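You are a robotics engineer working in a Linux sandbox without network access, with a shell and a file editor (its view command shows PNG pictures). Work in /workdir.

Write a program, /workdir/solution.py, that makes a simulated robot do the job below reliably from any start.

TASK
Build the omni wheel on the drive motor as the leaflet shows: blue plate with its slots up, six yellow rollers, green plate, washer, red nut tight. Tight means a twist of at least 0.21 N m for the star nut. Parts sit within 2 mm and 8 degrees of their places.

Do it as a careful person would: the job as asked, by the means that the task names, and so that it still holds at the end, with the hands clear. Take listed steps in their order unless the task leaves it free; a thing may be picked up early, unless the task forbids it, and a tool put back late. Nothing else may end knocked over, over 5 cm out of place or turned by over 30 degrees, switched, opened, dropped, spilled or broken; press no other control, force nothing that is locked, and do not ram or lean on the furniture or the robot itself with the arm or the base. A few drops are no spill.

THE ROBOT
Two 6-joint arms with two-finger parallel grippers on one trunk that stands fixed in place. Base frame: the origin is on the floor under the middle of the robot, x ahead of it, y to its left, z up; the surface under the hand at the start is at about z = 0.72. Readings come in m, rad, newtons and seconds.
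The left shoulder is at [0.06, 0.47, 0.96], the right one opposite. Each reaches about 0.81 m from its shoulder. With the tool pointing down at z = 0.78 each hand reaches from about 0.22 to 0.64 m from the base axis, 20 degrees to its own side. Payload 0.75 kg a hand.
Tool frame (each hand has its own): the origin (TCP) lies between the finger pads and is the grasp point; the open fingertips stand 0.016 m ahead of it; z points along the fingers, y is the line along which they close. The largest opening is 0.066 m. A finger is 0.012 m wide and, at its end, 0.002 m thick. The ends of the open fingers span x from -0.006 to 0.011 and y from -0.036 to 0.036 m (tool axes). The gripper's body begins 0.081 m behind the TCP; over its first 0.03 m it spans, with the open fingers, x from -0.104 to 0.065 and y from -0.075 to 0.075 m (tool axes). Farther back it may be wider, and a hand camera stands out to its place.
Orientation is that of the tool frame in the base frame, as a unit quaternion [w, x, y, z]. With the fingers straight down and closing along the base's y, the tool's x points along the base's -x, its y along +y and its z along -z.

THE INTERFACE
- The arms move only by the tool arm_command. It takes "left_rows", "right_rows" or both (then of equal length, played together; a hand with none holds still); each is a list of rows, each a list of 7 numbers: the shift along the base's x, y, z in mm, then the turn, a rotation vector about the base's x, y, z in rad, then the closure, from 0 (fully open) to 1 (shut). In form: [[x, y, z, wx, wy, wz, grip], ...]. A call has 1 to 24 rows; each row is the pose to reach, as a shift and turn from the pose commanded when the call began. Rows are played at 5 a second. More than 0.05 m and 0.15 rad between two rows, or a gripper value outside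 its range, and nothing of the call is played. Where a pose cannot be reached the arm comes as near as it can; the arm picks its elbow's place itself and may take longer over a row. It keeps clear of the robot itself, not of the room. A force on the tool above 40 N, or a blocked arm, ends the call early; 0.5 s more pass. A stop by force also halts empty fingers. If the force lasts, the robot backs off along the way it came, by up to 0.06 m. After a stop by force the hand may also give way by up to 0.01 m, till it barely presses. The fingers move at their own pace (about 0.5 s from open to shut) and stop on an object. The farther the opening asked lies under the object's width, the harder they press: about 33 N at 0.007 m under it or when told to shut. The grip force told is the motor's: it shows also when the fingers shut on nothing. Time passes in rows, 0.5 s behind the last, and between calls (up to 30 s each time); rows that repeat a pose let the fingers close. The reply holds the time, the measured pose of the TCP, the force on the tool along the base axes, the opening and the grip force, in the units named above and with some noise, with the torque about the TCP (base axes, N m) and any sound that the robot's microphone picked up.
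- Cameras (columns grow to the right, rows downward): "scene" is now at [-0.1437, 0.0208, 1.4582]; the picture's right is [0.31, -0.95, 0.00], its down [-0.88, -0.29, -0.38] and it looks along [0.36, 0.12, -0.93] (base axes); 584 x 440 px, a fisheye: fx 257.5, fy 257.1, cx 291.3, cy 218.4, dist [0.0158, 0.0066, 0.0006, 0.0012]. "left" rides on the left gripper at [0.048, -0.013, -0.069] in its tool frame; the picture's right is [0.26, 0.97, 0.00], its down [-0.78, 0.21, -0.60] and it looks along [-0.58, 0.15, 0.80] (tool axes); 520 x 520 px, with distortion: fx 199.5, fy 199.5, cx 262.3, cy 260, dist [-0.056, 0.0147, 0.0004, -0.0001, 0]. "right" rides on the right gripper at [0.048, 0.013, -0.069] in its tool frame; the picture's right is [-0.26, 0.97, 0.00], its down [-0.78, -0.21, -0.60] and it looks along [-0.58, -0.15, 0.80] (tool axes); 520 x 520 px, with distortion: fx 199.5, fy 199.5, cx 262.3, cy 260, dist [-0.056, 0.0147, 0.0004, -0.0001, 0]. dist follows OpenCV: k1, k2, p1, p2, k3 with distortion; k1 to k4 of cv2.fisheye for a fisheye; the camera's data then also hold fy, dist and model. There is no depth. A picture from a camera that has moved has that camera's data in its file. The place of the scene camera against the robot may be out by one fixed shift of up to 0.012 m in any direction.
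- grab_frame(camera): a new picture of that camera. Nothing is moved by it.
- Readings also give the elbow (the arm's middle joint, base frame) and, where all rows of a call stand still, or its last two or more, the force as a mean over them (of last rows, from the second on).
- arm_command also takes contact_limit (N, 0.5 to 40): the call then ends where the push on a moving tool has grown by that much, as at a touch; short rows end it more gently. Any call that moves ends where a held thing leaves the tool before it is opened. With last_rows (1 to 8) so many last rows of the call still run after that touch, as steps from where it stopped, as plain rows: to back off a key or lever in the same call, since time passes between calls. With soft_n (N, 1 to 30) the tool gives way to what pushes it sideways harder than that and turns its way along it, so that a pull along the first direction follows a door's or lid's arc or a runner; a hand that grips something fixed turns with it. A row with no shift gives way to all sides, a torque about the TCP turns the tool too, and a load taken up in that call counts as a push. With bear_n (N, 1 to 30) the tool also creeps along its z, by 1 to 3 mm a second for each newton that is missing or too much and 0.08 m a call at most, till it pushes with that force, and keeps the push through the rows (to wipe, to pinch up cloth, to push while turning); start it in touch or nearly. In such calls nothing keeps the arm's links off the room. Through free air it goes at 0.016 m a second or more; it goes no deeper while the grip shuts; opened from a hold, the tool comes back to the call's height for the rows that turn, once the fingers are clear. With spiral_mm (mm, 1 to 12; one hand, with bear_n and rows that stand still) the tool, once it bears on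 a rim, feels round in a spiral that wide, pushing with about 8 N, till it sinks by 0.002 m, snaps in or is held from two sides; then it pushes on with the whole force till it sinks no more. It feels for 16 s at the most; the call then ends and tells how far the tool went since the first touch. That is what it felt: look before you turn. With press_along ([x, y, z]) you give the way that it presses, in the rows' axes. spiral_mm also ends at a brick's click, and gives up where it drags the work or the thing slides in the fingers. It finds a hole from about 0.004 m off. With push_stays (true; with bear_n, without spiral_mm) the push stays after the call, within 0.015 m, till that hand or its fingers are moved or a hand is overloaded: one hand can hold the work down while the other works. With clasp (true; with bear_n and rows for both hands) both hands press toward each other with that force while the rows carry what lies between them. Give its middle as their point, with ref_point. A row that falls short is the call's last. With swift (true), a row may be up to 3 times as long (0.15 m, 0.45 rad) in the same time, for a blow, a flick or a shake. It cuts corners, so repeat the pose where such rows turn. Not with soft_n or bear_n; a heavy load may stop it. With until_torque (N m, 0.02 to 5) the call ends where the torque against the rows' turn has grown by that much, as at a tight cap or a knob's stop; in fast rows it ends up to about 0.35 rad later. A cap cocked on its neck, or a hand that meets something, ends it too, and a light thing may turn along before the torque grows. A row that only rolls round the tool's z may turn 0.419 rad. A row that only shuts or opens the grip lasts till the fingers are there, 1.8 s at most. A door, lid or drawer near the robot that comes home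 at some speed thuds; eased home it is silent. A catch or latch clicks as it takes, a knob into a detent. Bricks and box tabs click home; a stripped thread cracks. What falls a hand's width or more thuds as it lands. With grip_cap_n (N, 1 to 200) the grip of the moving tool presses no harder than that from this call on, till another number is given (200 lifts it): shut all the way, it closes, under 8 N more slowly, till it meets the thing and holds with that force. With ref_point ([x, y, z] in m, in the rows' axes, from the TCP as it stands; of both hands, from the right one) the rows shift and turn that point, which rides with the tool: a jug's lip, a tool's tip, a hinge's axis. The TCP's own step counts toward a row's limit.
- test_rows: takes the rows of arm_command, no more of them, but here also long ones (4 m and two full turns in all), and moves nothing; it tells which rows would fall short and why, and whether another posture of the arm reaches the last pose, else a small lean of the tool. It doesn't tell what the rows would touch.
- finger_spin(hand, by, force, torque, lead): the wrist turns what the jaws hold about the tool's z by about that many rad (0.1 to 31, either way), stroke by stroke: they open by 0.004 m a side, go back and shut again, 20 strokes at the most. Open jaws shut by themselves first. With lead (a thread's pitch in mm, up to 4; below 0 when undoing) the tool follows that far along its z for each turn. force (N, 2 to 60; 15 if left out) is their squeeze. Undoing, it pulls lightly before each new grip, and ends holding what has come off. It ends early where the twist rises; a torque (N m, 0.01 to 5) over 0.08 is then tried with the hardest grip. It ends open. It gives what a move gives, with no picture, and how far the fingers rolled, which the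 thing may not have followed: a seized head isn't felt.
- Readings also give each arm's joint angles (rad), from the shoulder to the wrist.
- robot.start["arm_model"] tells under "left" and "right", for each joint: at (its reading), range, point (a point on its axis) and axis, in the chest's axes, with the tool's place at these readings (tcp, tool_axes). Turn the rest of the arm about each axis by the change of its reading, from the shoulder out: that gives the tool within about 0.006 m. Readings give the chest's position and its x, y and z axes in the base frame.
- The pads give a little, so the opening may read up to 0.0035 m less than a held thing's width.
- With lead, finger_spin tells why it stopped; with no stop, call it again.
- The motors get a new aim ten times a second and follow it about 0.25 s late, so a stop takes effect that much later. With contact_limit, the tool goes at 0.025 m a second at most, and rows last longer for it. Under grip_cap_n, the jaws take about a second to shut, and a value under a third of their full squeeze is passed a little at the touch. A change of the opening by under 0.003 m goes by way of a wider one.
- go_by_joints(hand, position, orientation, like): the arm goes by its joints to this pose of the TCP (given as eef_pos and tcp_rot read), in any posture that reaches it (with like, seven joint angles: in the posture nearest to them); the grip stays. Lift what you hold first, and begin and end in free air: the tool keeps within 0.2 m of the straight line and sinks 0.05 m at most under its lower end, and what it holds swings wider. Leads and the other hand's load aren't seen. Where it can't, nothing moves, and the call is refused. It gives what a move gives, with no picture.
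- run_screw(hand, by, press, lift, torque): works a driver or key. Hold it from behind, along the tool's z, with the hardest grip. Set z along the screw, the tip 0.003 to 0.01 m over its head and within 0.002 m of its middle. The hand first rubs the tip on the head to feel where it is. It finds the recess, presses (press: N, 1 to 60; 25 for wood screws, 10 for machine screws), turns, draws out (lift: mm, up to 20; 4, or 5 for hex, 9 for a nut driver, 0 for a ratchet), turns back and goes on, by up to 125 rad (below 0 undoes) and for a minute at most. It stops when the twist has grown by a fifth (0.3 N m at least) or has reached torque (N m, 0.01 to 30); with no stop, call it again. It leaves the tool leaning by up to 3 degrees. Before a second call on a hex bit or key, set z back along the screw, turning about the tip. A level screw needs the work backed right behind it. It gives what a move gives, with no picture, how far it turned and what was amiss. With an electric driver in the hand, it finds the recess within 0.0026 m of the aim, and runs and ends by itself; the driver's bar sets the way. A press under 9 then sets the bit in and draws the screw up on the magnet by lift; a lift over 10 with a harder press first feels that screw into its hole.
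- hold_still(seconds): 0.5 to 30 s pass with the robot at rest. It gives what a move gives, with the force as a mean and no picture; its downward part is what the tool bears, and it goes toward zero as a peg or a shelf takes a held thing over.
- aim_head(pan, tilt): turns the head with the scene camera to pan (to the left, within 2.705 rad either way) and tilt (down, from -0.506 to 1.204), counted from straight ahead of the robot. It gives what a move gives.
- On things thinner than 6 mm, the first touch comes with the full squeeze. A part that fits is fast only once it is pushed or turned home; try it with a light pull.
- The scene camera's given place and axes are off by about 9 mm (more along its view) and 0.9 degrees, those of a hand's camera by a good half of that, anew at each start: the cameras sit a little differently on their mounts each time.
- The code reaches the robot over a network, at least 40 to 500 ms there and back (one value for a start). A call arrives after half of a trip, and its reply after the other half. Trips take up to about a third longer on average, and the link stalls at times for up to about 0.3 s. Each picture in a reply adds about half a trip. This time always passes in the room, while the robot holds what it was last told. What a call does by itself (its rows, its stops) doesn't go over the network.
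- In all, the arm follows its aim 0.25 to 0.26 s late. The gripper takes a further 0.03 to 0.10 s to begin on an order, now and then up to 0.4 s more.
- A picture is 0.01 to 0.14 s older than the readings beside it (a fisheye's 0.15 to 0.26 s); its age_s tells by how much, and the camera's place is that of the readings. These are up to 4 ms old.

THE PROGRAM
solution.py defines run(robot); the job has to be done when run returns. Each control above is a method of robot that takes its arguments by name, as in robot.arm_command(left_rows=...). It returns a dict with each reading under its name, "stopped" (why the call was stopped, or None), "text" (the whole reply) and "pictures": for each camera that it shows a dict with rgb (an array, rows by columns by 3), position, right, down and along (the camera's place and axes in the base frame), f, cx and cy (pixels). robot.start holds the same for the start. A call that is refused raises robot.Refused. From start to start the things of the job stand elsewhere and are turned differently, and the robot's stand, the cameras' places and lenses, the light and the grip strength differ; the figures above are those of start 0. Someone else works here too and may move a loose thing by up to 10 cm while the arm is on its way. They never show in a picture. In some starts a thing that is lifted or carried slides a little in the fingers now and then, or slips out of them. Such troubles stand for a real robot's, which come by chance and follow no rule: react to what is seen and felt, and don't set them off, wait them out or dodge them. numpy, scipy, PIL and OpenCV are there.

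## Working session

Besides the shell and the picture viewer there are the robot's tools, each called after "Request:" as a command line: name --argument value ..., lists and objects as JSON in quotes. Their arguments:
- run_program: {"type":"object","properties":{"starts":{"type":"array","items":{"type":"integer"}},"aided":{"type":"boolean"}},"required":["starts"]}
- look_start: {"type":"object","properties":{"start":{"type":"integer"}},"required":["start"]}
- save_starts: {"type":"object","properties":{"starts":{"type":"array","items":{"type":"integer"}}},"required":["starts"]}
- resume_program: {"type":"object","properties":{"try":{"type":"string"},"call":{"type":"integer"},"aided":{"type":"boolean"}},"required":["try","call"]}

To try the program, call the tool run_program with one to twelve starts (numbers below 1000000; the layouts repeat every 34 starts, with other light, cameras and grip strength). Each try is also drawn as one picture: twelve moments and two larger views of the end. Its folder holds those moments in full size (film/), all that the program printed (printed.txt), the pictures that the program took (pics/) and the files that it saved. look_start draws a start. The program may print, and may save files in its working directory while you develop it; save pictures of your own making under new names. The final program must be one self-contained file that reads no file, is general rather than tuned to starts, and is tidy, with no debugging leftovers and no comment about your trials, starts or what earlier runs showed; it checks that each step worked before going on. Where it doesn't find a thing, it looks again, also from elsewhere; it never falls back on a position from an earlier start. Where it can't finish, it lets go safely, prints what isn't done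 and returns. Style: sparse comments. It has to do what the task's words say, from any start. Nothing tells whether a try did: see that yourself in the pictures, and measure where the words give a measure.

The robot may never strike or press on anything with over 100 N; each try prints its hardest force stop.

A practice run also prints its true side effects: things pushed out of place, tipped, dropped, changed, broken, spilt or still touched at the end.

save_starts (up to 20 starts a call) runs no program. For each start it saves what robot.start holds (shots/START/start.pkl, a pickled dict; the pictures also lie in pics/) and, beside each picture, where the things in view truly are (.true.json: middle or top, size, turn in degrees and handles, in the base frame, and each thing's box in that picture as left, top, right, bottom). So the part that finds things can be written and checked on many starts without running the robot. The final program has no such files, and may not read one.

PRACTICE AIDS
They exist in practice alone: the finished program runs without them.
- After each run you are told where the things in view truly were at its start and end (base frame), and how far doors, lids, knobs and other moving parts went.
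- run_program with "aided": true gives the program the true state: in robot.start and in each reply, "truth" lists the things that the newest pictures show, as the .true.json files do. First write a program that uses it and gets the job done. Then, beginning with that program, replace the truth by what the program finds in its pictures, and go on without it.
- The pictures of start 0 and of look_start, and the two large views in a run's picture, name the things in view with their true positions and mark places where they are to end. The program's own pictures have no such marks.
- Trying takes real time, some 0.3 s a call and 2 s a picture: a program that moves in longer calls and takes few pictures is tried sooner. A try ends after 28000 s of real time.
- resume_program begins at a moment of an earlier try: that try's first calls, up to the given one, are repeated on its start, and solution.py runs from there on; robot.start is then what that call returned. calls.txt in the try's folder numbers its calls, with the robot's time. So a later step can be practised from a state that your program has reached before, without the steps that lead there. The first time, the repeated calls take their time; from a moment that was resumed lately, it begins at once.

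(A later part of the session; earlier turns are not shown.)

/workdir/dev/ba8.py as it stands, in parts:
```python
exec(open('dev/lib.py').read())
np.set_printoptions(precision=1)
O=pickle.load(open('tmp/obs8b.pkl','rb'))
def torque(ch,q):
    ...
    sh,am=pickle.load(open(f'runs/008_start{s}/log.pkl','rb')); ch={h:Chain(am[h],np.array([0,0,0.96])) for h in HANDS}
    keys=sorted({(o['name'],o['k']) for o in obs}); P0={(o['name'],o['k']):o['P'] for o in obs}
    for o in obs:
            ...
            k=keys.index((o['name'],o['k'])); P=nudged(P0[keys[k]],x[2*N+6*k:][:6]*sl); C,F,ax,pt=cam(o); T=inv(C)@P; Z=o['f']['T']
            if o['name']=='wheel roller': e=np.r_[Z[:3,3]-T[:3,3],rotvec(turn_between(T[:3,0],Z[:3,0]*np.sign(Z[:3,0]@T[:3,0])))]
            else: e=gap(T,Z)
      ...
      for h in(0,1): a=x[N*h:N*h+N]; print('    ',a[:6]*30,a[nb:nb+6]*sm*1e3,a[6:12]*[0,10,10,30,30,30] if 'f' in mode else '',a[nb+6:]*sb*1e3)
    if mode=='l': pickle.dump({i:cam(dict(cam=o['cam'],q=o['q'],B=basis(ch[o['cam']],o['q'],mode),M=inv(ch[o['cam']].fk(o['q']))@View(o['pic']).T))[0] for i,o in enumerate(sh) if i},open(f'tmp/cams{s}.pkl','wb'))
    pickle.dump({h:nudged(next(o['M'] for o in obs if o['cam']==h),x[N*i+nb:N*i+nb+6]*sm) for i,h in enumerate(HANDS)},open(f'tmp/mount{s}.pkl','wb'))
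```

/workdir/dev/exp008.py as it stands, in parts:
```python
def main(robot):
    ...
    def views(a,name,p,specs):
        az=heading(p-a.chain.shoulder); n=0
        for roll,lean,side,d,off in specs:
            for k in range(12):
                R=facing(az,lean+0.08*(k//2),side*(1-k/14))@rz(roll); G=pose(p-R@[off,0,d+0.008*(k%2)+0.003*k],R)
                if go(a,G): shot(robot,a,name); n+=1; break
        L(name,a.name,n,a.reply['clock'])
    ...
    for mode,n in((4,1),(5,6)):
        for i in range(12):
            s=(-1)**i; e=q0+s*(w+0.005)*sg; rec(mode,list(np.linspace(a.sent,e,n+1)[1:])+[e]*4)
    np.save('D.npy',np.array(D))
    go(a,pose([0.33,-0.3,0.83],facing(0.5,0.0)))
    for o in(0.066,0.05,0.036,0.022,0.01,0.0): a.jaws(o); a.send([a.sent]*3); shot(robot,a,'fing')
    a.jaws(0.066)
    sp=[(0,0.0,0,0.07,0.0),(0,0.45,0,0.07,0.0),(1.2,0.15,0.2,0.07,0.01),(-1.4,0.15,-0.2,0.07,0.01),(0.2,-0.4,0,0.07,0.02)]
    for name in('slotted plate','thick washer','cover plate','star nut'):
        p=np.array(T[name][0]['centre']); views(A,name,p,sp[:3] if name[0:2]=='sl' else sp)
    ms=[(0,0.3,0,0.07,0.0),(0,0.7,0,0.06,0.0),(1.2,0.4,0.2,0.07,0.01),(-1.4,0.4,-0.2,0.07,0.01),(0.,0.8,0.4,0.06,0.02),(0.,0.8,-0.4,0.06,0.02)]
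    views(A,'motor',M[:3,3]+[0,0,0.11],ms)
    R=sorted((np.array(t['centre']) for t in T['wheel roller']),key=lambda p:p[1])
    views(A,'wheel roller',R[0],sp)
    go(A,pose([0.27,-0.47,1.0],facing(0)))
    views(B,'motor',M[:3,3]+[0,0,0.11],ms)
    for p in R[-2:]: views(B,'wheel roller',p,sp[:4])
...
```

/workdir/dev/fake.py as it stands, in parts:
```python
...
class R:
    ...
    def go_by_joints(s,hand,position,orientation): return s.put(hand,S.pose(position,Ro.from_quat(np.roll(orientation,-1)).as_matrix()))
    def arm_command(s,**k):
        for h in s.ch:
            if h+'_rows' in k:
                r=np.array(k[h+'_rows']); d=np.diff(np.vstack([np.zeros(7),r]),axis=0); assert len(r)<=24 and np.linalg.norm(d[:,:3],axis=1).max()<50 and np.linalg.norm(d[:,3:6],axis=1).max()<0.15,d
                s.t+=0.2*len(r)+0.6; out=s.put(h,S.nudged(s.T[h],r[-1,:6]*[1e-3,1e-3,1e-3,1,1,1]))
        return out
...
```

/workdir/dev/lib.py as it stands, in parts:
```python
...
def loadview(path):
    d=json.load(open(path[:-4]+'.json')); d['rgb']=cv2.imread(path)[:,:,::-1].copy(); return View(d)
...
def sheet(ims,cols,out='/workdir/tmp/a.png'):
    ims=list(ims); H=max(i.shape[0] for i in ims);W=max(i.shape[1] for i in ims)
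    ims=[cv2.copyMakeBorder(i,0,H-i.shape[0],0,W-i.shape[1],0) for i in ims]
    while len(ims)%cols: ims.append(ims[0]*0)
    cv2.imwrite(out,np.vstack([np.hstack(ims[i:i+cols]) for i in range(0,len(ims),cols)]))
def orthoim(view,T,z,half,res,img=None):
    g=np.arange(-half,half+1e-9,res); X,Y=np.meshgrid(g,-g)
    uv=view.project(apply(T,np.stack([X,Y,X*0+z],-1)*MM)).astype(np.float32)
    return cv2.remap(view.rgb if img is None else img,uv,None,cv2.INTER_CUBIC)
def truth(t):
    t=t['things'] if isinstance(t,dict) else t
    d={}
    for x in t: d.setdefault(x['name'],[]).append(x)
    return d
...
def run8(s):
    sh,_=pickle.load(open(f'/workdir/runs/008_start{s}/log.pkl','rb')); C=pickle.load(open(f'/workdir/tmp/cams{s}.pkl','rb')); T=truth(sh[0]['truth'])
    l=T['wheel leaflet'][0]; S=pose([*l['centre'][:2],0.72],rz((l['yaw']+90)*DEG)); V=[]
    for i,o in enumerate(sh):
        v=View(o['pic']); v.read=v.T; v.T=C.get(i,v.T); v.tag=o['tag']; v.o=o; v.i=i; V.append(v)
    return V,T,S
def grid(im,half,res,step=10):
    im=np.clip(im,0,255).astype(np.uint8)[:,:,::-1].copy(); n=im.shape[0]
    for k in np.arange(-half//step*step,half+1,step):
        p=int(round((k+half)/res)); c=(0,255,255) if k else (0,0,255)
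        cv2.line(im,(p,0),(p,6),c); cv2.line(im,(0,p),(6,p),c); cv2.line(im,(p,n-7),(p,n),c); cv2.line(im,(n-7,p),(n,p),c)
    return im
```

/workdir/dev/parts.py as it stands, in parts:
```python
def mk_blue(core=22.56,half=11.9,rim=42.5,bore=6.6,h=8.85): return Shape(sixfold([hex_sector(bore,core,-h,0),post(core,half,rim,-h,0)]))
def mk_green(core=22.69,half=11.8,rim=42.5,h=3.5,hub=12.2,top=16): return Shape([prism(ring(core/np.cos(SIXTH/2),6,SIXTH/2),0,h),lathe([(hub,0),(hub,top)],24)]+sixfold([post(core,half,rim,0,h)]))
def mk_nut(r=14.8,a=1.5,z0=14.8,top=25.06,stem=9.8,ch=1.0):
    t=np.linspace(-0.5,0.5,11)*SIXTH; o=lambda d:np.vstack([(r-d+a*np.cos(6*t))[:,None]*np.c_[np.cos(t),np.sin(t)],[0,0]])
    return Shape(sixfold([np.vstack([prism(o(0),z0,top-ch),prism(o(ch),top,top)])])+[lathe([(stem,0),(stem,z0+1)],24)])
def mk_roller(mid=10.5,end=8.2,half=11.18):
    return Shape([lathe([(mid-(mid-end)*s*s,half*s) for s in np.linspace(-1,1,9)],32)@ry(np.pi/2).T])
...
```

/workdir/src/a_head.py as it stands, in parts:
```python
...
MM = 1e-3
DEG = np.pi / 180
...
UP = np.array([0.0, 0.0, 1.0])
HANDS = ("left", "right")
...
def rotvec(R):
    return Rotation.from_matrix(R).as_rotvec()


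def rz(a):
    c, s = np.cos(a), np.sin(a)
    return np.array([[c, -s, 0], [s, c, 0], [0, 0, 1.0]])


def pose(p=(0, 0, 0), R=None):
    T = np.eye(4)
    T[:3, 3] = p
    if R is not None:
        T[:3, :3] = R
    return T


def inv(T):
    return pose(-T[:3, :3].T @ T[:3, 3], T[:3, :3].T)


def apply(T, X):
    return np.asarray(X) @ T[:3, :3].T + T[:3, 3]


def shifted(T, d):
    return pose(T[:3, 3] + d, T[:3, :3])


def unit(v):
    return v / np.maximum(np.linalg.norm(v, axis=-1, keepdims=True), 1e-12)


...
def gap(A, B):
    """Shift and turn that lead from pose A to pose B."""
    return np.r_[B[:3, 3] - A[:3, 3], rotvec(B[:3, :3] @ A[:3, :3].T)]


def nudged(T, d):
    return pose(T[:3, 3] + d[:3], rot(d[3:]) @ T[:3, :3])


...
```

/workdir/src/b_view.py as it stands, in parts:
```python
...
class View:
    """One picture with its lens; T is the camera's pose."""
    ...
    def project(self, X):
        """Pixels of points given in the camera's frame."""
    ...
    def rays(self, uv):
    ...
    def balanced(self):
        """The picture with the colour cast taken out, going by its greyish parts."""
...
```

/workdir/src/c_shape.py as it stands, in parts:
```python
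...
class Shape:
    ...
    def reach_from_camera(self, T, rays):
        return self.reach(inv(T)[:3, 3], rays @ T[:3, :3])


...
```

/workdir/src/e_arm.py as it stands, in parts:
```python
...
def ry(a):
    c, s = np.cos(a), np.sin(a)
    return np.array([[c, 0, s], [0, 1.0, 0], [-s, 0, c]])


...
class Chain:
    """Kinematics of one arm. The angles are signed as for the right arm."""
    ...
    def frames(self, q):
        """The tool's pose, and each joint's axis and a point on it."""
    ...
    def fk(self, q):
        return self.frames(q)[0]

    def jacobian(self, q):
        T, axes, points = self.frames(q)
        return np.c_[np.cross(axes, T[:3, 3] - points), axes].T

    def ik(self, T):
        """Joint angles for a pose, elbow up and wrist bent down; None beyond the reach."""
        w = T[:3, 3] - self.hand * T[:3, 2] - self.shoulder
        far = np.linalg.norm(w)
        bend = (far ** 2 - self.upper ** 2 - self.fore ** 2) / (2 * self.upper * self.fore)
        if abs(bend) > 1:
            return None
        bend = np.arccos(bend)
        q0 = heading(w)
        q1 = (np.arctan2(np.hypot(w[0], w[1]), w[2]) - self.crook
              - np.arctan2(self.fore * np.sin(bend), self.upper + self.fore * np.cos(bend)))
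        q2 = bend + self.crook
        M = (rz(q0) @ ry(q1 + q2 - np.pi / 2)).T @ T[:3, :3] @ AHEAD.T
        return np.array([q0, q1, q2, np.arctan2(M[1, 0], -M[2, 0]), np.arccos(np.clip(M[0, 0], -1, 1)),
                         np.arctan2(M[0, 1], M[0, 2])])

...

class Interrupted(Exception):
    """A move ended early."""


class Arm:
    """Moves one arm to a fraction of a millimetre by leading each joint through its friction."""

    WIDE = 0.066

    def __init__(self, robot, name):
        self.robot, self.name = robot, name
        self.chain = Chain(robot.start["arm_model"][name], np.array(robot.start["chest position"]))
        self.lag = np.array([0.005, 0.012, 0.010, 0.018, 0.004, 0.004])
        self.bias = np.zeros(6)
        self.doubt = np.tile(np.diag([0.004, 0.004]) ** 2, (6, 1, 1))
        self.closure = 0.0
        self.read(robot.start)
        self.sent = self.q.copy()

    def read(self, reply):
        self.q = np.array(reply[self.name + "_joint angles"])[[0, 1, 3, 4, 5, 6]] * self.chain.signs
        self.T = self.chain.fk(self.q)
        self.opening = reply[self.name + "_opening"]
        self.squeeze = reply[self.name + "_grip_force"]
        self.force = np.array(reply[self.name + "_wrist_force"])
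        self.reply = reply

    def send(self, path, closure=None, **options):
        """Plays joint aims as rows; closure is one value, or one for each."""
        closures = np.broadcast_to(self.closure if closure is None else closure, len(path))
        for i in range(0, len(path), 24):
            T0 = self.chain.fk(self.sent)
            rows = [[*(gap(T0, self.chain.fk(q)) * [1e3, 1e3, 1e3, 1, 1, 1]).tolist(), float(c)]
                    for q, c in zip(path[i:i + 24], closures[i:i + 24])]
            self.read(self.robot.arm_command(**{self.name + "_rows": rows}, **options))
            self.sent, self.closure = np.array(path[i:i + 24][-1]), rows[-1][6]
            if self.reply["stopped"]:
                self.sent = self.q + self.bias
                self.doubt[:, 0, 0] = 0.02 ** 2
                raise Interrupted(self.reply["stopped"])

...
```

View /workdir/tmp/a.png

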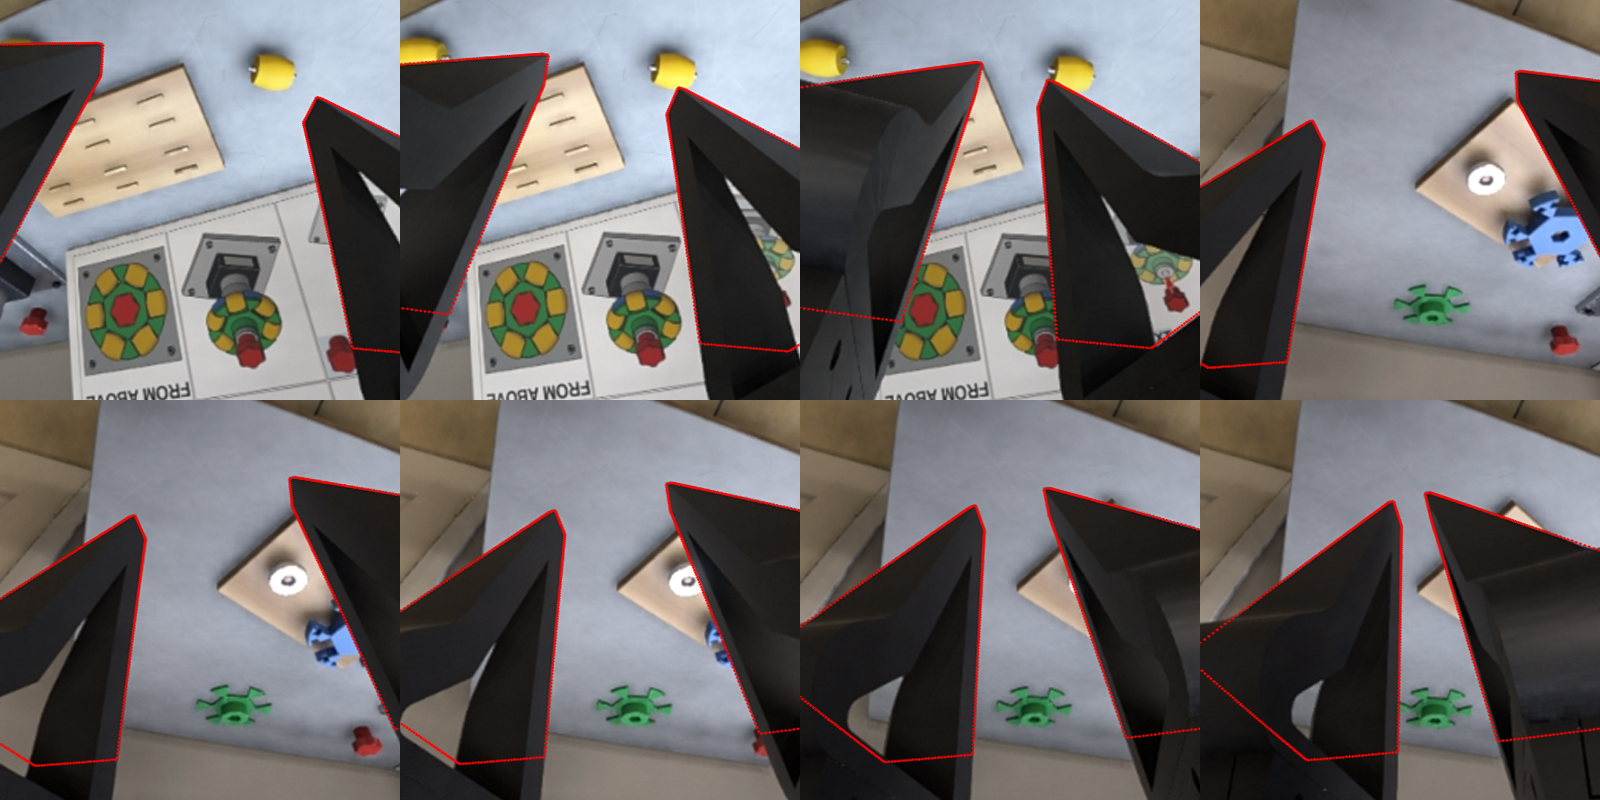

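```bash
cd /workdir
cat > tmp/t.py <<'E'
exec(open('dev/lib.py').read())
np.set_printoptions(precision=0)
SH=np.array([[.06,.47],[.06,-.47]])
for s in range(34):
    T={}
    for f in glob.glob(f'shots/{s}/pics/*.true.json'):
        for k,v in truth(json.load(open(f))).items():
            for t in v:
                if all(np.linalg.norm(np.subtract(t['centre'],u['centre']))>0.003 for u in T.get(k,[])): T.setdefault(k,[]).append(t)
    l=T['wheel leaflet'][0]; S=pose([*l['centre'][:2],0.72],rz((l['yaw']+90)*DEG)); m=apply(S,[-0.085,-0.287,0])
    d=lambda p:'%2.0f/%2.0f'%tuple(np.linalg.norm(SH-np.array(p[:2]),axis=1)*100)
    print(f'{s:2d} m {m[0]:.2f} {m[1]:+.2f}',d(m),*[k[:2]+' '+(d(T[k][0]['centre']) if k in T else '  ?  ') for k in('slotted plate','cover plate','thick washer','star nut')],'ro',*[d(t['centre']) for t in T.get('wheel roller',[])])
E
python3 tmp/t.py
```

```text
 0 m 0.46 +0.01 61/63 sl 69/47 co 79/59 th 77/43 st 57/54 ro 27/81 37/68 48/57 51/61 41/69 49/71
 1 m 0.49 +0.03 62/66 sl 72/55 co 87/61 th 80/50 st 75/43 ro 67/70 40/89 79/69 54/61 40/69 63/52
 2 m 0.46 +0.07 56/67 sl 63/47 co 75/52 th 71/42 st 75/70 ro 55/56 50/56 42/64 49/63 73/64
 3 m 0.44 +0.27 43/84 sl 52/64 co 60/79 th 57/56 st 42/72 ro 25/87 34/86 35/79 36/72
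 4 m 0.41 -0.13 69/48 sl 76/34 co 101/44 th 84/29 st 90/38 ro 34/75 48/53 51/61 62/39 62/44 37/66
 5 m 0.51 +0.02 64/67 sl 72/48 co 85/60 th 78/41 st 73/70 ro 60/58 55/56 35/86 38/71 50/61 55/62
 6 m 0.44 +0.07 55/66 sl 64/53 co 78/58 th 72/48 st 79/38 ro 27/90 46/69 26/81 46/63 51/60 33/73
 7 m 0.46 -0.03 64/59 sl 70/42 co 96/45 th 77/36 st 85/28 ro 31/80 33/85 72/69 49/56 78/57
 8 m 0.51 -0.07 70/60 sl 80/42 co 89/63 th 87/37 st 88/49 ro 48/72 73/55 39/76 63/51 57/56Traceback (most recent call last):
  File "/workdir/tmp/t.py", line 10, in <module>
    l=T['wheel leaflet'][0]; S=pose([*l['centre'][:2],0.72],rz((l['yaw']+90)*DEG)); m=apply(S,[-0.085,-0.287,0])
      ~^^^^^^^^^^^^^^^^^
KeyError: 'wheel leaflet'
```

```bash
cd /workdir; sed -i "s/^    l=T\['wheel leaflet'\]/    if 'wheel leaflet' not in T: print(s,'no leaflet'); continue\n    l=T['wheel leaflet']/; s/range(34)/range(9,34)/" tmp/t.py; python3 tmp/t.py
```

```text
9 no leaflet
10 m 0.46 -0.03 64/59 sl 74/45 co 92/53 th 82/42 st 84/60 ro 51/56 61/52 47/67 35/83 35/72 57/55
11 m 0.44 -0.03 63/58 sl 70/44 co 86/53 th 78/38 st 57/49 ro 74/60 64/49 51/66 30/87 75/69 52/55
12 m 0.42 -0.04 63/56 sl 75/43 co 95/52 th 81/37 st 95/43 ro 62/44 58/50 74/56 53/54 54/59 35/81
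13 m 0.51 -0.13 75/56 sl 81/42 co 93/49 th 89/38 st 94/33 ro 43/76 49/74 82/52 66/50 84/64 77/33
14 m 0.44 -0.04 64/57 sl 71/44 co 89/35 th 79/39 st 87/49 ro 59/59 74/63 51/57 56/49 35/71 70/35
15 m 0.43 -0.14 71/50 sl 83/36 co 89/58 th 91/36 st 100/47 ro 65/42 42/70 40/64 71/38 71/40 44/60
16 m 0.51 -0.13 75/56 sl 83/40 co 89/63 th 90/35 st 90/49 ro 80/55 65/52 45/64 69/47 79/66 46/77
17 m 0.46 -0.12 71/53 sl 81/35 co 98/52 th 89/34 st 103/42 ro 46/65 71/41 86/53 44/70
18 m 0.46 +0.02 60/63 sl 66/49 co 75/59 th 73/42 st 87/52 ro 55/55 48/59 34/85 51/64 41/62 29/78
19 m 0.53 -0.09 73/61 sl 81/51 co 88/64 th 88/47 st 101/63 ro 78/65 49/65 63/59 58/57 46/89 60/59
20 m 0.48 +0.03 61/65 sl 73/47 co 82/58 th 81/43 st 59/53 ro 51/70 43/80 55/63 41/67 70/55 47/62
21 m 0.45 -0.03 63/59 sl 80/45 co 55/56 th 88/46 st 70/70 ro 65/63 65/41 33/84 49/68 42/62 28/83
22 m 0.46 +0.07 56/67 sl 66/48 co 71/62 th 74/43 st 54/57 ro 25/91 47/63 48/70 46/58 32/75 46/75
23 m 0.46 +0.07 57/67 sl 65/46 co 70/59 th 73/42 st 48/63 ro 66/73 55/53 34/68 41/64 63/76 49/56
24 m 0.50 +0.06 60/69 sl 64/57 co 80/64 th 70/50 st 88/60 ro 31/94 52/62 58/51 48/70 40/92 71/40
25 m 0.47 -0.04 65/59 sl 73/49 co 87/32 th 80/42 st 83/59 ro 33/80 70/37 40/65 35/85 56/52 68/59
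26 m 0.45 +0.17 49/75 sl 58/54 co 64/71 th 66/50 st 37/75 ro 29/101 43/71 30/79 36/70 38/77 57/81
27 m 0.51 -0.03 67/63 sl 70/45 co 80/55 th 78/39 st 82/65 ro 36/87 39/70 63/60 47/83 59/58 38/80
28 m 0.46 -0.03 64/59 sl 73/39 co 82/55 th 81/34 st 93/43 ro 52/57 61/51 39/64 31/81 56/51
29 m 0.46 -0.08 68/56 sl 75/43 co 85/55 th 83/39 st 94/29 ro 56/56 60/51 34/80 66/48 64/44 43/78
30 no leaflet
31 m 0.46 -0.03 64/59 sl 68/43 co 83/55 th 77/40 st 96/52 ro 32/81 54/61 51/56 37/82 57/54 74/52
32 m 0.45 -0.08 67/55 sl 81/47 co 98/43 th 89/45 st 99/54 ro 61/48 67/45 35/77 34/74 35/81 50/55
33 m 0.46 -0.13 72/52 sl 86/39 co 69/42 th 93/36 st 83/30 ro 42/74 46/60 75/54 74/61 57/61
```

```bash
cd /workdir; cat > tmp/t.py <<'E'
exec(open('dev/lib.py').read())
np.set_printoptions(precision=2)
X=[];Y=[]
for s in(5,7,20,28):
    sh,am=pickle.load(open(f'runs/008_start{s}/log.pkl','rb')); ch={h:Chain(am[h],np.array([0,0,0.96])) for h in HANDS}
    for o in sh[1:]:
        if o['tag']=='fing': continue
        T,ax,pt=ch[o['cam']].frames(o['q']); pts=[pt[2],pt[3],T[:3,3],pt[3]+0.1*T[:3,0]]
        X.append([[ax[j]@np.cross(p-pt[j],-UP) for p in pts] for j in range(6)]); Y.append((o['sent']-o['q'])*1e3)
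X=np.array(X);Y=np.array(Y)
for j,c in((1,[0,1,2]),(2,[1,2]),(3,[2]),(4,[2]),(5,[3])):
    A=np.c_[X[:,j,c],np.ones(len(X))]; k=np.linalg.lstsq(A,Y[:,j],rcond=None)[0]; r=Y[:,j]-A@k; print(j,k,r.std(),np.percentile(r,[5,25,50,75,95]))
print(np.percentile(Y[:,0],[5,25,50,75,95]))
print(sh[1]['read'].keys())
E
python3 tmp/t.py; tail -5 runs/008_start5/calls.txt; cat runs/008_start5/printed.txt | tail -30 | cut -c1-400
```

```text
1 [-86.34  49.98   4.37 -18.34] 9.892700264497831 [-18.82  -2.37   1.73   5.35  10.85]
2 [-158.56    4.85   27.01] 8.80232932170568 [-14.84  -4.96   0.05   5.84  15.19]
3 [-77.     1.38] 4.965362295578463 [-7.3  -2.66 -0.24  2.26  8.91]
4 [-22.47  -0.93] 5.8728355400410575 [-8.96 -3.47  0.28  3.25  8.79]
5 [-5.88 -0.42] 8.011309738830807 [-12.62  -4.64   0.75   5.37  12.07]
[-7.69 -5.23 -3.03  2.67  6.22]
dict_keys(['stopped', 'clock', 'left_eef_pos', 'left_tcp_rot', 'left_wrist_force', 'left_mean force', 'left_ft_torque', 'left_opening', 'left_grip_force', 'left_joint angles', 'left_elbow', 'right_eef_pos', 'right_tcp_rot', 'right_wrist_force', 'right_mean force', 'right_ft_torque', 'right_opening', 'right_grip_force', 'right_joint angles', 'right_elbow', "right joints allow a turn about the tool's z of", 'chest position', 'chest axes', 'head pan, tilt'])
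185 359.5 s arm_command
186 359.7 s grab_frame
187 361.1 s arm_command
188 362.4 s arm_command
189 362.7 s grab_frame
real 433
```

```bash
cd /workdir; df -h . | tail -1; du -sh runs; python3 - <<'E'
s=open('src/e_arm.py').read()
s=s[:s.index('class Interrupted')]
s=s.replace('''    def ik(self, T):''','''    def sag(self, q):
        """How far gravity pulls each joint from its aim."""
        T, axes, points = self.frames(q)
        weight = points[3] + np.array([[0], [0.25], [0.25], [1], [1], [0]]) * (T[:3, 3] - points[3])
        return (np.cross(weight - points, -UP) * axes).sum(1) * [0, 0.040, 0.030, 0.06, 0.022, 0]

    def ik(self, T):''')
s+='''class Interrupted(Exception):
    """A move ended early."""


class Arm:
    """Moves one arm to a fraction of a millimetre by leading each joint through its friction.

    A joint sticks while its aim is within some play around it; the middle and the
    half width of that play are learnt from the moves."""

    WIDE = 0.066
    PLAY = np.array([4, 10.5, 8, 3, 1.5, 3]) * 1e-3

    def __init__(self, robot, name):
        self.robot, self.name = robot, name
        self.chain = Chain(robot.start["arm_model"][name], np.array(robot.start["chest position"]))
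        self.play = np.r_[np.zeros(6), self.PLAY]
        self.doubt = np.diag(np.r_[np.full(6, 0.003), 0.3 * self.PLAY] ** 2)
        self.closure = 0.0
        self.read(robot.start)
        self.sent = self.q.copy()

    def read(self, reply):
        self.q = np.array(reply[self.name + "_joint angles"])[[0, 1, 3, 4, 5, 6]] * self.chain.signs
        self.opening = reply[self.name + "_opening"]
        self.squeeze = reply[self.name + "_grip_force"]
        self.reply = reply

    def middle(self, q):
        return self.play[:6] - self.chain.sag(q)

    def send(self, aims, closure=None, **options):
        """Plays joint aims as rows."""
        self.closure = self.closure if closure is None else closure
        poses = [self.chain.fk(self.sent)]
        for T in map(self.chain.fk, aims):
            d = gap(poses[-1], T)
            n = 1 + int(max(np.linalg.norm(d[:3]) / 0.048, np.linalg.norm(d[3:]) / 0.145))
            poses += [nudged(poses[-1], d * (i + 1) / n) for i in range(n)]
        for i in range(0, len(poses) - 1, 24):
            rows = np.array([gap(poses[i], T) for T in poses[i + 1:i + 25]])
            self.play_rows(rows, **options)
        self.sent = np.array(aims[-1])

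    def play_rows(self, rows, **options):
        rows = np.round(rows * [1e3, 1e3, 1e3, 1, 1, 1], 7)
        rows = np.c_[rows, np.full(len(rows), self.closure)]
        self.read(self.robot.arm_command(**{self.name + "_rows": rows.tolist()}, **options))
        if rows[:, 3:6].any():
            # The tool's commanded turn is met only to a few thousandths of a radian, anew each time.
            spread = 0.003 * np.linalg.pinv(self.chain.jacobian(self.q), 0.01)[:, 3:]
            self.doubt[:6, :6] += spread @ spread.T
        if self.reply["stopped"]:
            self.sent = self.q.copy()
            self.doubt[:6, :6] += np.diag(self.PLAY ** 2)
            raise Interrupted(self.reply["stopped"])

    def jump(self, T):
        """Goes to a pose by the robot's own joint move, which also pins down the commanded pose."""
        x, y, z, w = Rotation.from_matrix(T[:3, :3]).as_quat().tolist()
        self.read(self.robot.go_by_joints(hand=self.name, position=T[:3, 3].tolist(), orientation=[w, x, y, z]))
        self.sent = self.chain.ik(T)

    def learn(self, before, way):
        """Takes in where the joints came to rest, having last been led this way."""
        travel = np.abs(self.q - before)
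        drift = 0.0002 + 0.004 * min(travel.max(), 0.5)
        self.doubt += drift ** 2 * np.diag(np.r_[0.3, 1, 1, 0.3, 0.3, 0.3, np.full(6, 0.05)])
        for j in range(6):
            slack = self.sent[j] - self.q[j] - self.middle(self.q)[j]
            if abs(slack) > self.play[6 + j]:
                side = np.sign(slack)
            elif way[j] and ((self.q[j] - before[j]) * way[j] > 0.0015 or travel[j] > 0.03):
                side = way[j]
            else:
                continue
            h = np.eye(12)[j] + side * np.eye(12)[6 + j]
            gain = self.doubt @ h / (h @ self.doubt @ h + 0.0006 ** 2)
            self.play += gain * (slack - side * self.play[6 + j])
            self.play[6:] = np.clip(self.play[6:], 0.3 * self.PLAY, 2.5 * self.PLAY)
            self.doubt -= np.outer(gain, h @ self.doubt)

    def follow(self, path, free=True, closure=None, **options):
        """Takes the joints through these angles; free says that nothing is touched on the way."""
        before, last, way, aims = self.q, self.q, np.zeros(6), []
        for q in path:
            way = np.where(np.abs(q - last) > 2e-4, np.sign(q - last), way)
            if not aims:
                aims.append(last + self.middle(last) + self.play[6:] * way)
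            aims.append(q + self.middle(q) + self.play[6:] * way)
            last = q
        self.send(aims + aims[-1:], closure, **options)
        if free:
            self.learn(before, way)

    def inch(self, q, pace=0.004, free=True):
        """A short move to the tool's place at q, if it can be done without commanding a turn."""
        J = self.chain.jacobian(self.q)
        step = (self.chain.fk(q) - self.chain.fk(self.q))[:3, 3]
        per_shift = np.linalg.inv(self.chain.jacobian(self.sent))[:, :3]
        slack, half = self.sent - self.q - self.middle(self.q), self.play[6:]
        slack = np.clip(slack, -half - 0.0005, half + 0.0005) if free else slack

        def moved(shift):
            pull = slack + per_shift @ shift
            return pull - np.clip(pull, -half, half)

        shift = step
        for _ in range(150):
            shift = shift + 0.5 * (step - J[:3] @ moved(shift))
        ways = np.array([J[:3] @ moved(s * shift) for s in np.linspace(0.1, 1, 10)])
        astray = np.linalg.norm(ways - np.clip(ways @ unit(step), 0, None)[:, None] * unit(step), axis=1).max()
        turn = np.linalg.norm(J[3:] @ (self.q + moved(shift) - q))
        n = 1 + int(np.linalg.norm(step) / pace)
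        goal = self.chain.ik(shifted(self.chain.fk(self.sent), shift))
        if astray > 0.4 * MM or turn > 0.012 or np.linalg.norm(ways[-1] - step) > 0.05 * MM or goal is None:
            return self.follow(np.linspace(self.q, q, n + 1)[1:], free)
        before, way = self.q, np.sign(moved(shift))
        self.play_rows(np.outer(np.minimum(np.arange(1, n + 2) / n, 1), np.r_[shift, 0, 0, 0]))
        self.sent = goal
        if free:
            self.learn(before, way)

    def divide(self, a, b, step):
        """Joint angles from a to b, a row apart."""
        poses = [self.chain.fk(q) for q in np.linspace(a, b, 9)]
        rate = max(max(np.linalg.norm(d[:3]) / step, np.linalg.norm(d[3:]) / 0.12)
                   for d in map(gap, poses, poses[1:]))
        return list(np.linspace(a, b, 2 + int(8 * rate))[1:])

    def jaws(self, width, **options):
        self.closure = float(np.clip(1 - width / self.WIDE, 0, 1))
        self.play_rows(np.zeros((2, 6)), **options)


'''
open('src/e_arm.py','w').write(s)
E
python3 - <<'E'
import pickle
s=pickle.load(open('/workdir/shots/0/start.pkl','rb'))
print({k:v for k,v in s['pictures']['right'].items() if k!='rgb'}); print({k:v for k,v in s['pictures']['scene'].items() if k!='rgb'}); print(s['right_joint angles'],s['right_eef_pos'],s['right_tcp_rot'])
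E
```

```text
/dev/vda        252G  2.1G   80G   3% /
455M	runs
{'position': array([ 0.2868, -0.1023,  1.0642]), 'right': array([ 0.2512,  0.9677, -0.0204]), 'down': array([ 0.784 , -0.1912,  0.5906]), 'along': array([ 0.5676, -0.1643, -0.8067]), 'f': 199.5, 'cx': 262.3, 'cy': 260.0, 'fy': 199.5, 'dist': array([-0.056 ,  0.0147,  0.0004, -0.0001,  0.    ]), 'model': 'radial', 'age_s': 0.051}
{'position': array([-0.1437,  0.0208,  1.4582]), 'right': array([ 0.3122, -0.95  ,  0.    ]), 'down': array([-0.8792, -0.289 , -0.3788]), 'along': array([ 0.3598,  0.1183, -0.9255]), 'f': 257.5, 'cx': 291.3, 'cy': 218.4, 'fy': 257.1, 'dist': array([0.0158, 0.0066, 0.0006, 0.0012]), 'model': 'fisheye', 'age_s': 0.177}
[0.915, 0.328, 0.0, 1.34, 0.0, 1.496, 0.909] [0.3332, -0.116, 0.9958] [-0.006, -0.003, 1.0, -0.009]
```

```bash
cd /workdir; cat > tmp/t.py <<'E'
exec(open('dev/lib.py').read())
np.set_printoptions(precision=2)
for s in(5,7):
  sh,am=pickle.load(open(f'runs/008_start{s}/log.pkl','rb')); ch={h:Chain(am[h],np.array([0,0,0.96])) for h in HANDS}
  for h in HANDS:
    D=[];E=[];Q=[]
    for o in sh[1:]:
        if o['cam']!=h: continue
        q=np.round(o['q']/(0.1*DEG))*0.1*DEG; Q.append(q-o['q']); T=ch[h].fk(q); D.append(np.array(o['read'][h+'_eef_pos'])-T[:3,3]); M=inv(T)@View(o['pic']).T; E.append(np.r_[M[:3,3],rotvec(M[:3,:3])])
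    print(s,h,np.abs(Q).max()*1e3,np.mean(D,0)*1e3,np.std(D,0)*1e3,np.mean(E,0)*1e3,np.std(E,0)*1e3)
E
python3 tmp/t.py
```

```text
5 left 0.4984694978735771 [ 0.13 -0.    0.05] [0.27 0.26 0.35] [  48.29  -13.16  -68.88 -545.13 -419.62 1262.97] [0.35 0.31 0.26 1.41 1.07 0.73]
5 right 0.4984694978735771 [ 0.15 -0.03  0.1 ] [0.28 0.22 0.27] [  48.17   12.65  -68.49 -448.72 -584.32 1759.11] [0.49 0.43 0.34 1.37 0.91 0.96]
7 left 0.49862021964042214 [-0.04  0.01 -0.  ] [0.29 0.2  0.35] [  48.05  -12.88  -69.4  -544.98 -417.98 1261.86] [0.38 0.27 0.23 0.8  0.94 1.01]
7 right 0.49770036606755497 [ 0.09  0.05 -0.01] [0.24 0.29 0.34] [  47.96   12.96  -68.12 -449.51 -583.07 1758.7 ] [0.49 0.46 0.31 0.98 0.84 0.92]
```

```bash
cd /workdir; cat > tmp/t.py <<'E'
exec(open('dev/lib.py').read())
np.set_printoptions(precision=2)
for s in(5,7):
  sh,am=pickle.load(open(f'runs/008_start{s}/log.pkl','rb')); ch={h:Chain(am[h],np.array([0,0,0.96])) for h in HANDS}
  for h in HANDS:
    O=[o for o in sh[1:] if o['cam']==h]; Q=np.array([np.round(o['q']/(0.1*DEG))*0.1*DEG for o in O]); C=[View(o['pic']).T for o in O]
    Ms=[inv(ch[h].fk(q))@c for q,c in zip(Q,C)]; M=nudged(Ms[0],np.mean([gap(Ms[0],m) for m in Ms],0))
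    Qc=np.array([ch[h].ik(c@inv(M)) for c in C]); print(s,h,len(O),'dq',(Qc-Q).std(0)*1e3,'eef-cam',np.std([np.array(o['read'][h+'_eef_pos'])-(c@inv(M))[:3,3] for o,c in zip(O,C)],0)*1e3)
    print('   lattice',[np.abs(np.exp(2j*np.pi*Qc/p).mean(0)) for p in (2*np.pi/4096,0.1*DEG)])
    print('   fing',np.array([np.array(o['read'][h+'_eef_pos'])*1e3 for o in O if o['tag']=='fing']).T.ravel())
E
python3 tmp/t.py
```

```text
5 left 18 dq [0.72 1.16 1.59 1.97 0.97 1.78] eef-cam [0.28 0.26 0.18]
   lattice [array([0.14, 0.33, 0.27, 0.39, 0.14, 0.08]), array([0.42, 0.12, 0.08, 0.4 , 0.18, 0.23])]
   fing [335.2 335.3 335.  334.9 294.1 294.2 294.6 294.5 837.4 837.  837.3 837.5]
5 right 29 dq [1.16 1.76 2.95 1.41 1.62 2.11] eef-cam [0.37 0.26 0.2 ]
   lattice [array([0.21, 0.14, 0.08, 0.06, 0.05, 0.05]), array([0.14, 0.11, 0.08, 0.18, 0.32, 0.09])]
   fing [ 329.1  329.1  328.7  328.4  328.   327.8 -303.8 -304.8 -304.7 -304.5 -305.2 -304.9  830.1  829.9  829.6  829.4  829.3  829.2]
7 left 19 dq [0.84 1.14 2.31 1.34 1.79 1.39] eef-cam [0.16 0.24 0.15]
   lattice [array([0.06, 0.3 , 0.26, 0.19, 0.33, 0.14]), array([0.1 , 0.14, 0.22, 0.22, 0.2 , 0.2 ])]
   fing [330.4 330.3 330.7 330.3 299.6 299.8 299.9 300.5 828.1 828.2 828.4 828.3]
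7 right 29 dq [1.32 1.21 1.69 1.89 0.8  2.58] eef-cam [0.29 0.32 0.21]
   lattice [array([0.24, 0.14, 0.28, 0.29, 0.14, 0.03]), array([0.11, 0.12, 0.17, 0.16, 0.15, 0.2 ])]
   fing [ 328.5  327.5  327.6  327.2  326.8  326.5 -297.7 -297.8 -298.4 -298.4 -298.2 -298.1  830.6  830.4  829.9  829.7  829.5  829.3]
```

```bash
cd /workdir; for v in read cam mean; do python3 - $v <<'E'
import sys
s=open('/workdir/dev/ba8.py').read()
s=s.replace("    keys=sorted(","""    for h in HANDS:
        oo=[o for o in obs if o['cam']==h]; sn=lambda q:np.round(q/(0.1*DEG))*0.1*DEG; Ms=[inv(ch[h].fk(sn(o['q'])))@View(sh[o['i']]['pic']).T for o in oo]; M=nudged(Ms[0],np.mean([gap(Ms[0],m) for m in Ms],0))
        for o in oo:
            o['M']=M; a=sn(o['q']); b=ch[h].ik(View(sh[o['i']]['pic']).T@inv(M)); o['q']={'read':a,'cam':b,'mean':(a+b)/2}[sys.argv[1]]
    keys=sorted(""").replace("if 1:","if 0:").replace("if mode=='l'","if 0")
s=s[:s.index("    pickle.dump({h:")]
exec(s)
E
done
```

```text
mode l
5 54 chi [ 9.2 46.3] bearing mrad [1.8 4. ] prior 34
7 51 chi [10.8 30.1] bearing mrad [2.1 7.9] prior 40
20 80 chi [11.4 35.6] bearing mrad [1.8 4.6] prior 45
28 39 chi [10.7 45.1] bearing mrad [1.9 4.8] prior 45
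mode l
5 54 chi [ 4.2 18.7] bearing mrad [0.8 2. ] prior 35
7 51 chi [ 7.4 30. ] bearing mrad [1.4 7.8] prior 33
20 80 chi [ 8.7 29.6] bearing mrad [1.4 3.7] prior 35
28 39 chi [ 5.6 20.8] bearing mrad [1.  3.2] prior 44
mode l
5 54 chi [ 6.  26.1] bearing mrad [1.2 2.5] prior 33
7 51 chi [ 7.7 24. ] bearing mrad [1.4 7.8] prior 36
20 80 chi [ 9.1 28.1] bearing mrad [1.4 4.2] prior 38
28 39 chi [ 8.2 22.2] bearing mrad [1.6 3.6] prior 44
```

```bash
cd /workdir
cat > tmp/t.py <<'E'
exec(open('dev/lib.py').read())
V,T,S=run8(5); m=pickle.load(open('tmp/mount5.pkl','rb'))['right']; vs=[v for v in V if v.tag=='fing']; ims=[]
for v in vs[0],vs[2]:
    o=v.o['opening']; ez=unit(np.array([0,-0.1006,1])); 
    F=pose([0,o/2+0.1006*0.04616,-0.03] if 0 else [0,-(o/2+0.1006*0.04616),-0.03],np.c_[[1,0,0],-ez*[1,-1,1],np.cross([1,0,0],-ez*[1,-1,1])])
    ims.append(grid(orthoim(v,inv(m)@F,0,55,0.15,(v.rgb/255)**0.55*255),55,0.15,5))
sheet(ims,2)
E
python3 tmp/t.py
```

```text
(no output)
```

View /workdir/tmp/a.png

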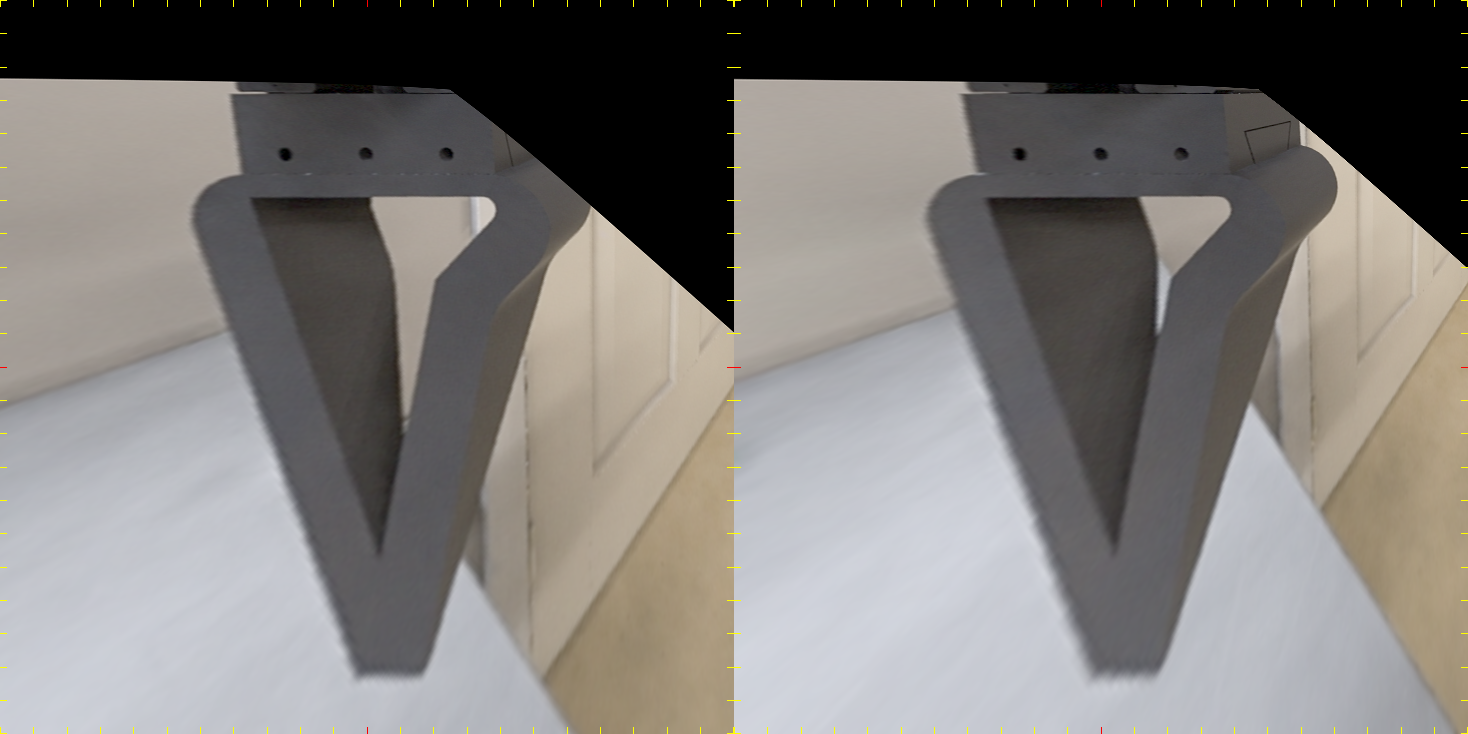

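```bash
cd /workdir; cat > tmp/t.py <<'E'
exec(open('dev/lib.py').read())
ims=[]
for s in(5,7,20,28):
    V,T,S=run8(s); v=V[0]; F=S@pose((-0.096,0,0),ry(0.505))@pose([0,0,0.15],np.c_[[0,-1,0],[0,0,1],[-1,0,0]])
    ims.append(grid(orthoim(v,inv(v.T)@F,0,250,1.0),250,1.0,50)[60:440])
    if s in(5,20): ims.append(cv2.resize(v.rgb.astype(np.uint8)[70:260,170:420,::-1],None,fx=2,fy=2,interpolation=cv2.INTER_CUBIC))
sheet(ims,3)
E
python3 tmp/t.py
```

```text
(no output)
```

View /workdir/tmp/a.png

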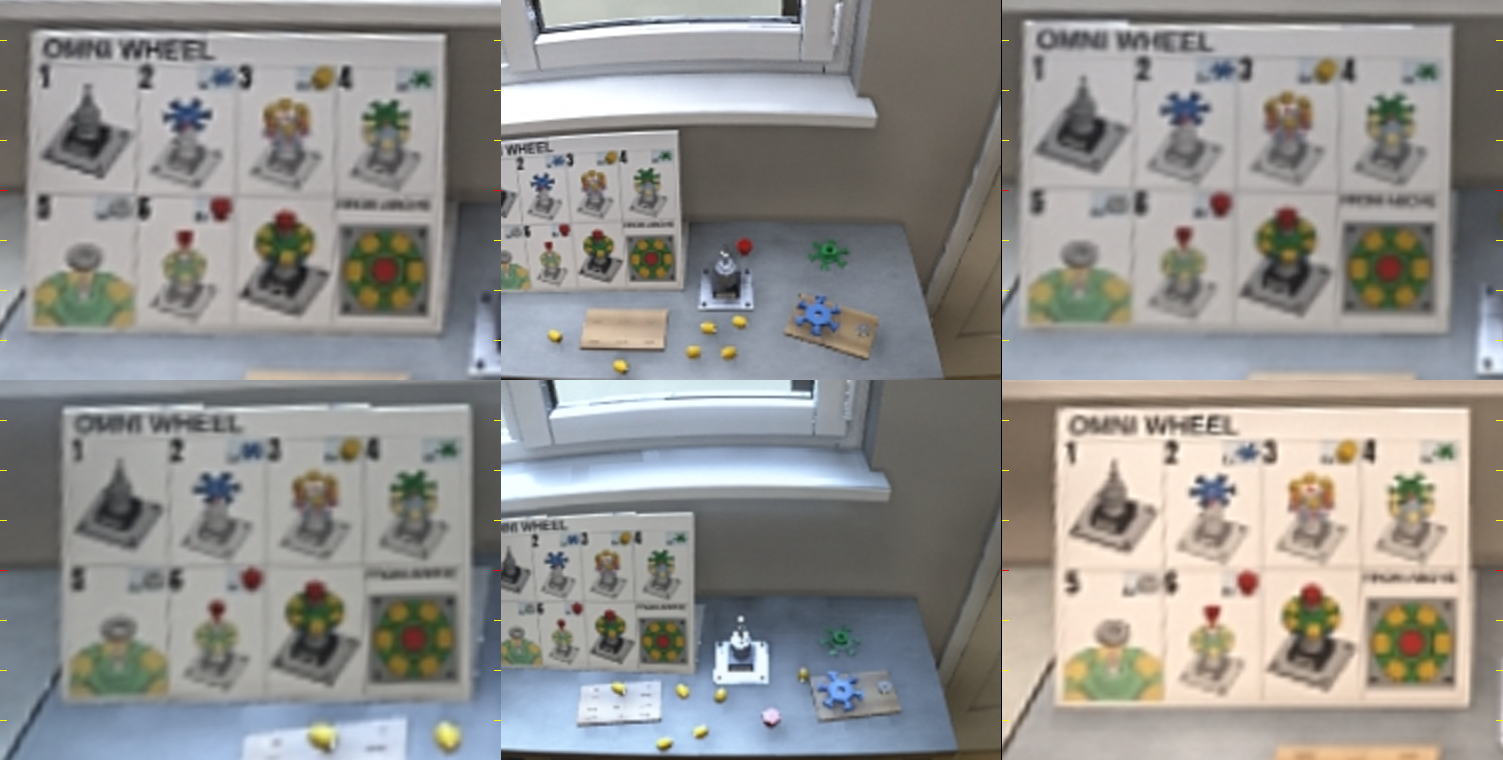

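```bash
cd /workdir; cat > tmp/t.py <<'E'
exec(open('dev/lib.py').read()); exec(open('dev/parts.py').read())
np.set_printoptions(precision=2)
O=pickle.load(open('tmp/obs8b.pkl','rb')); SHP={'slotted plate':mk_blue(),'cover plate':mk_green(),'star nut':mk_nut(),'wheel roller':mk_roller()}
def hs(v):
    b=cv2.GaussianBlur(v.balanced(),(0,0),0.6); h=cv2.cvtColor(b/255,cv2.COLOR_RGB2HSV)[...,0]; return np.dstack([h,(b.max(2)-b.min(2))/(b.max(2)+12),b.max(2)])
P={}
for s,obs in O.items():
    V,T,S=run8(s)
    for o in obs:
        v=V[o['i']]; Tt=o['f']['T']; sh=SHP[o['name']]; uv=v.project(apply(Tt,sh.corners)); lo=np.maximum(uv.min(0)-9,0).astype(int); hi=np.minimum(uv.max(0)+9,519).astype(int)
        g=np.stack(np.meshgrid(np.arange(lo[0],hi[0]),np.arange(lo[1],hi[1])),-1); m=np.isfinite(sh.reach_from_camera(Tt,v.rays(g.reshape(-1,2)))).reshape(g.shape[:2]); H=hs(v)[lo[1]:hi[1],lo[0]:hi[0]]
        P.setdefault(o['name'],[]).append(H[ndimage.binary_erosion(m,iterations=2)]); P.setdefault('bg '+o['name'],[]).append(H[~ndimage.binary_dilation(m,iterations=3)])
X=np.zeros((2,4,200,360,3),np.uint8)
for k,(n,c) in enumerate((('slotted plate',0),('cover plate',0),('star nut',0),('wheel roller',0))):
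    for j,nn in enumerate((n,'bg '+n)):
        a=np.vstack(P[nn]); h,_,_=np.histogram2d(a[:,1],(a[:,0]+40)%360,bins=(100,360),range=((0,1),(0,360))); im=np.clip(np.log1p(h)/np.log1p(h.max())*255,0,255).astype(np.uint8).repeat(2,0)[::-1]
        X[j,k]=cv2.applyColorMap(im,cv2.COLORMAP_INFERNO)
        for x in range(40,360,30): X[j,k,-6:,x]=255
        X[j,k,::20,:6]=255; cv2.putText(X[j,k],nn,(200,14),0,0.45,(255,255,255))
ims=list(X.reshape(8,200,360,3)); 
im=np.zeros((400,1440,3),np.uint8); col={'slotted plate':(255,100,0),'cover plate':(0,255,0),'star nut':(0,0,255),'wheel roller':(0,255,255),'roller holder':(255,255,255),'plate holder':(255,0,255)}
for f in glob.glob('shots/*/pics/000_*.png'):
    v=loadview(f); H=hs(v); t=json.load(open(f[:-4]+'.true.json'))
    for n,l in truth(t).items():
        for x in l:
            if n not in col: continue
            b=np.array(x['box'],int); a=H[b[1]:b[3]+1,b[0]:b[2]+1].reshape(-1,3)
            if len(a)<9: continue
            if 'holder' in n: h,s_,_=np.median(a,0)
            else:
                h0={'s':215 if n[1]=='l' else 0,'c':135,'w':47}[n[0]]; h,s_,_=a[np.argsort(-a[:,1]*np.cos((a[:,0]-h0)*DEG)**5)[len(a)//12]]
            cv2.circle(im,(int((h+40)%360*4),int(399-s_*400)),2 if 'scene' in f else 3,col[n],-1 if 'scene' in f else 1)
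im[::40,:8]=255; im[-8:,160::120]=255
sheet(ims,4); a=cv2.imread('tmp/a.png'); cv2.imwrite('tmp/a.png',np.vstack([a,im]))
E
python3 tmp/t.py
```

```text
Traceback (most recent call last):
  File "/workdir/tmp/t.py", line 27, in <module>
    b=np.array(x['box'],int); a=H[b[1]:b[3]+1,b[0]:b[2]+1].reshape(-1,3)
               ~^^^^^^^
KeyError: 'box'
```

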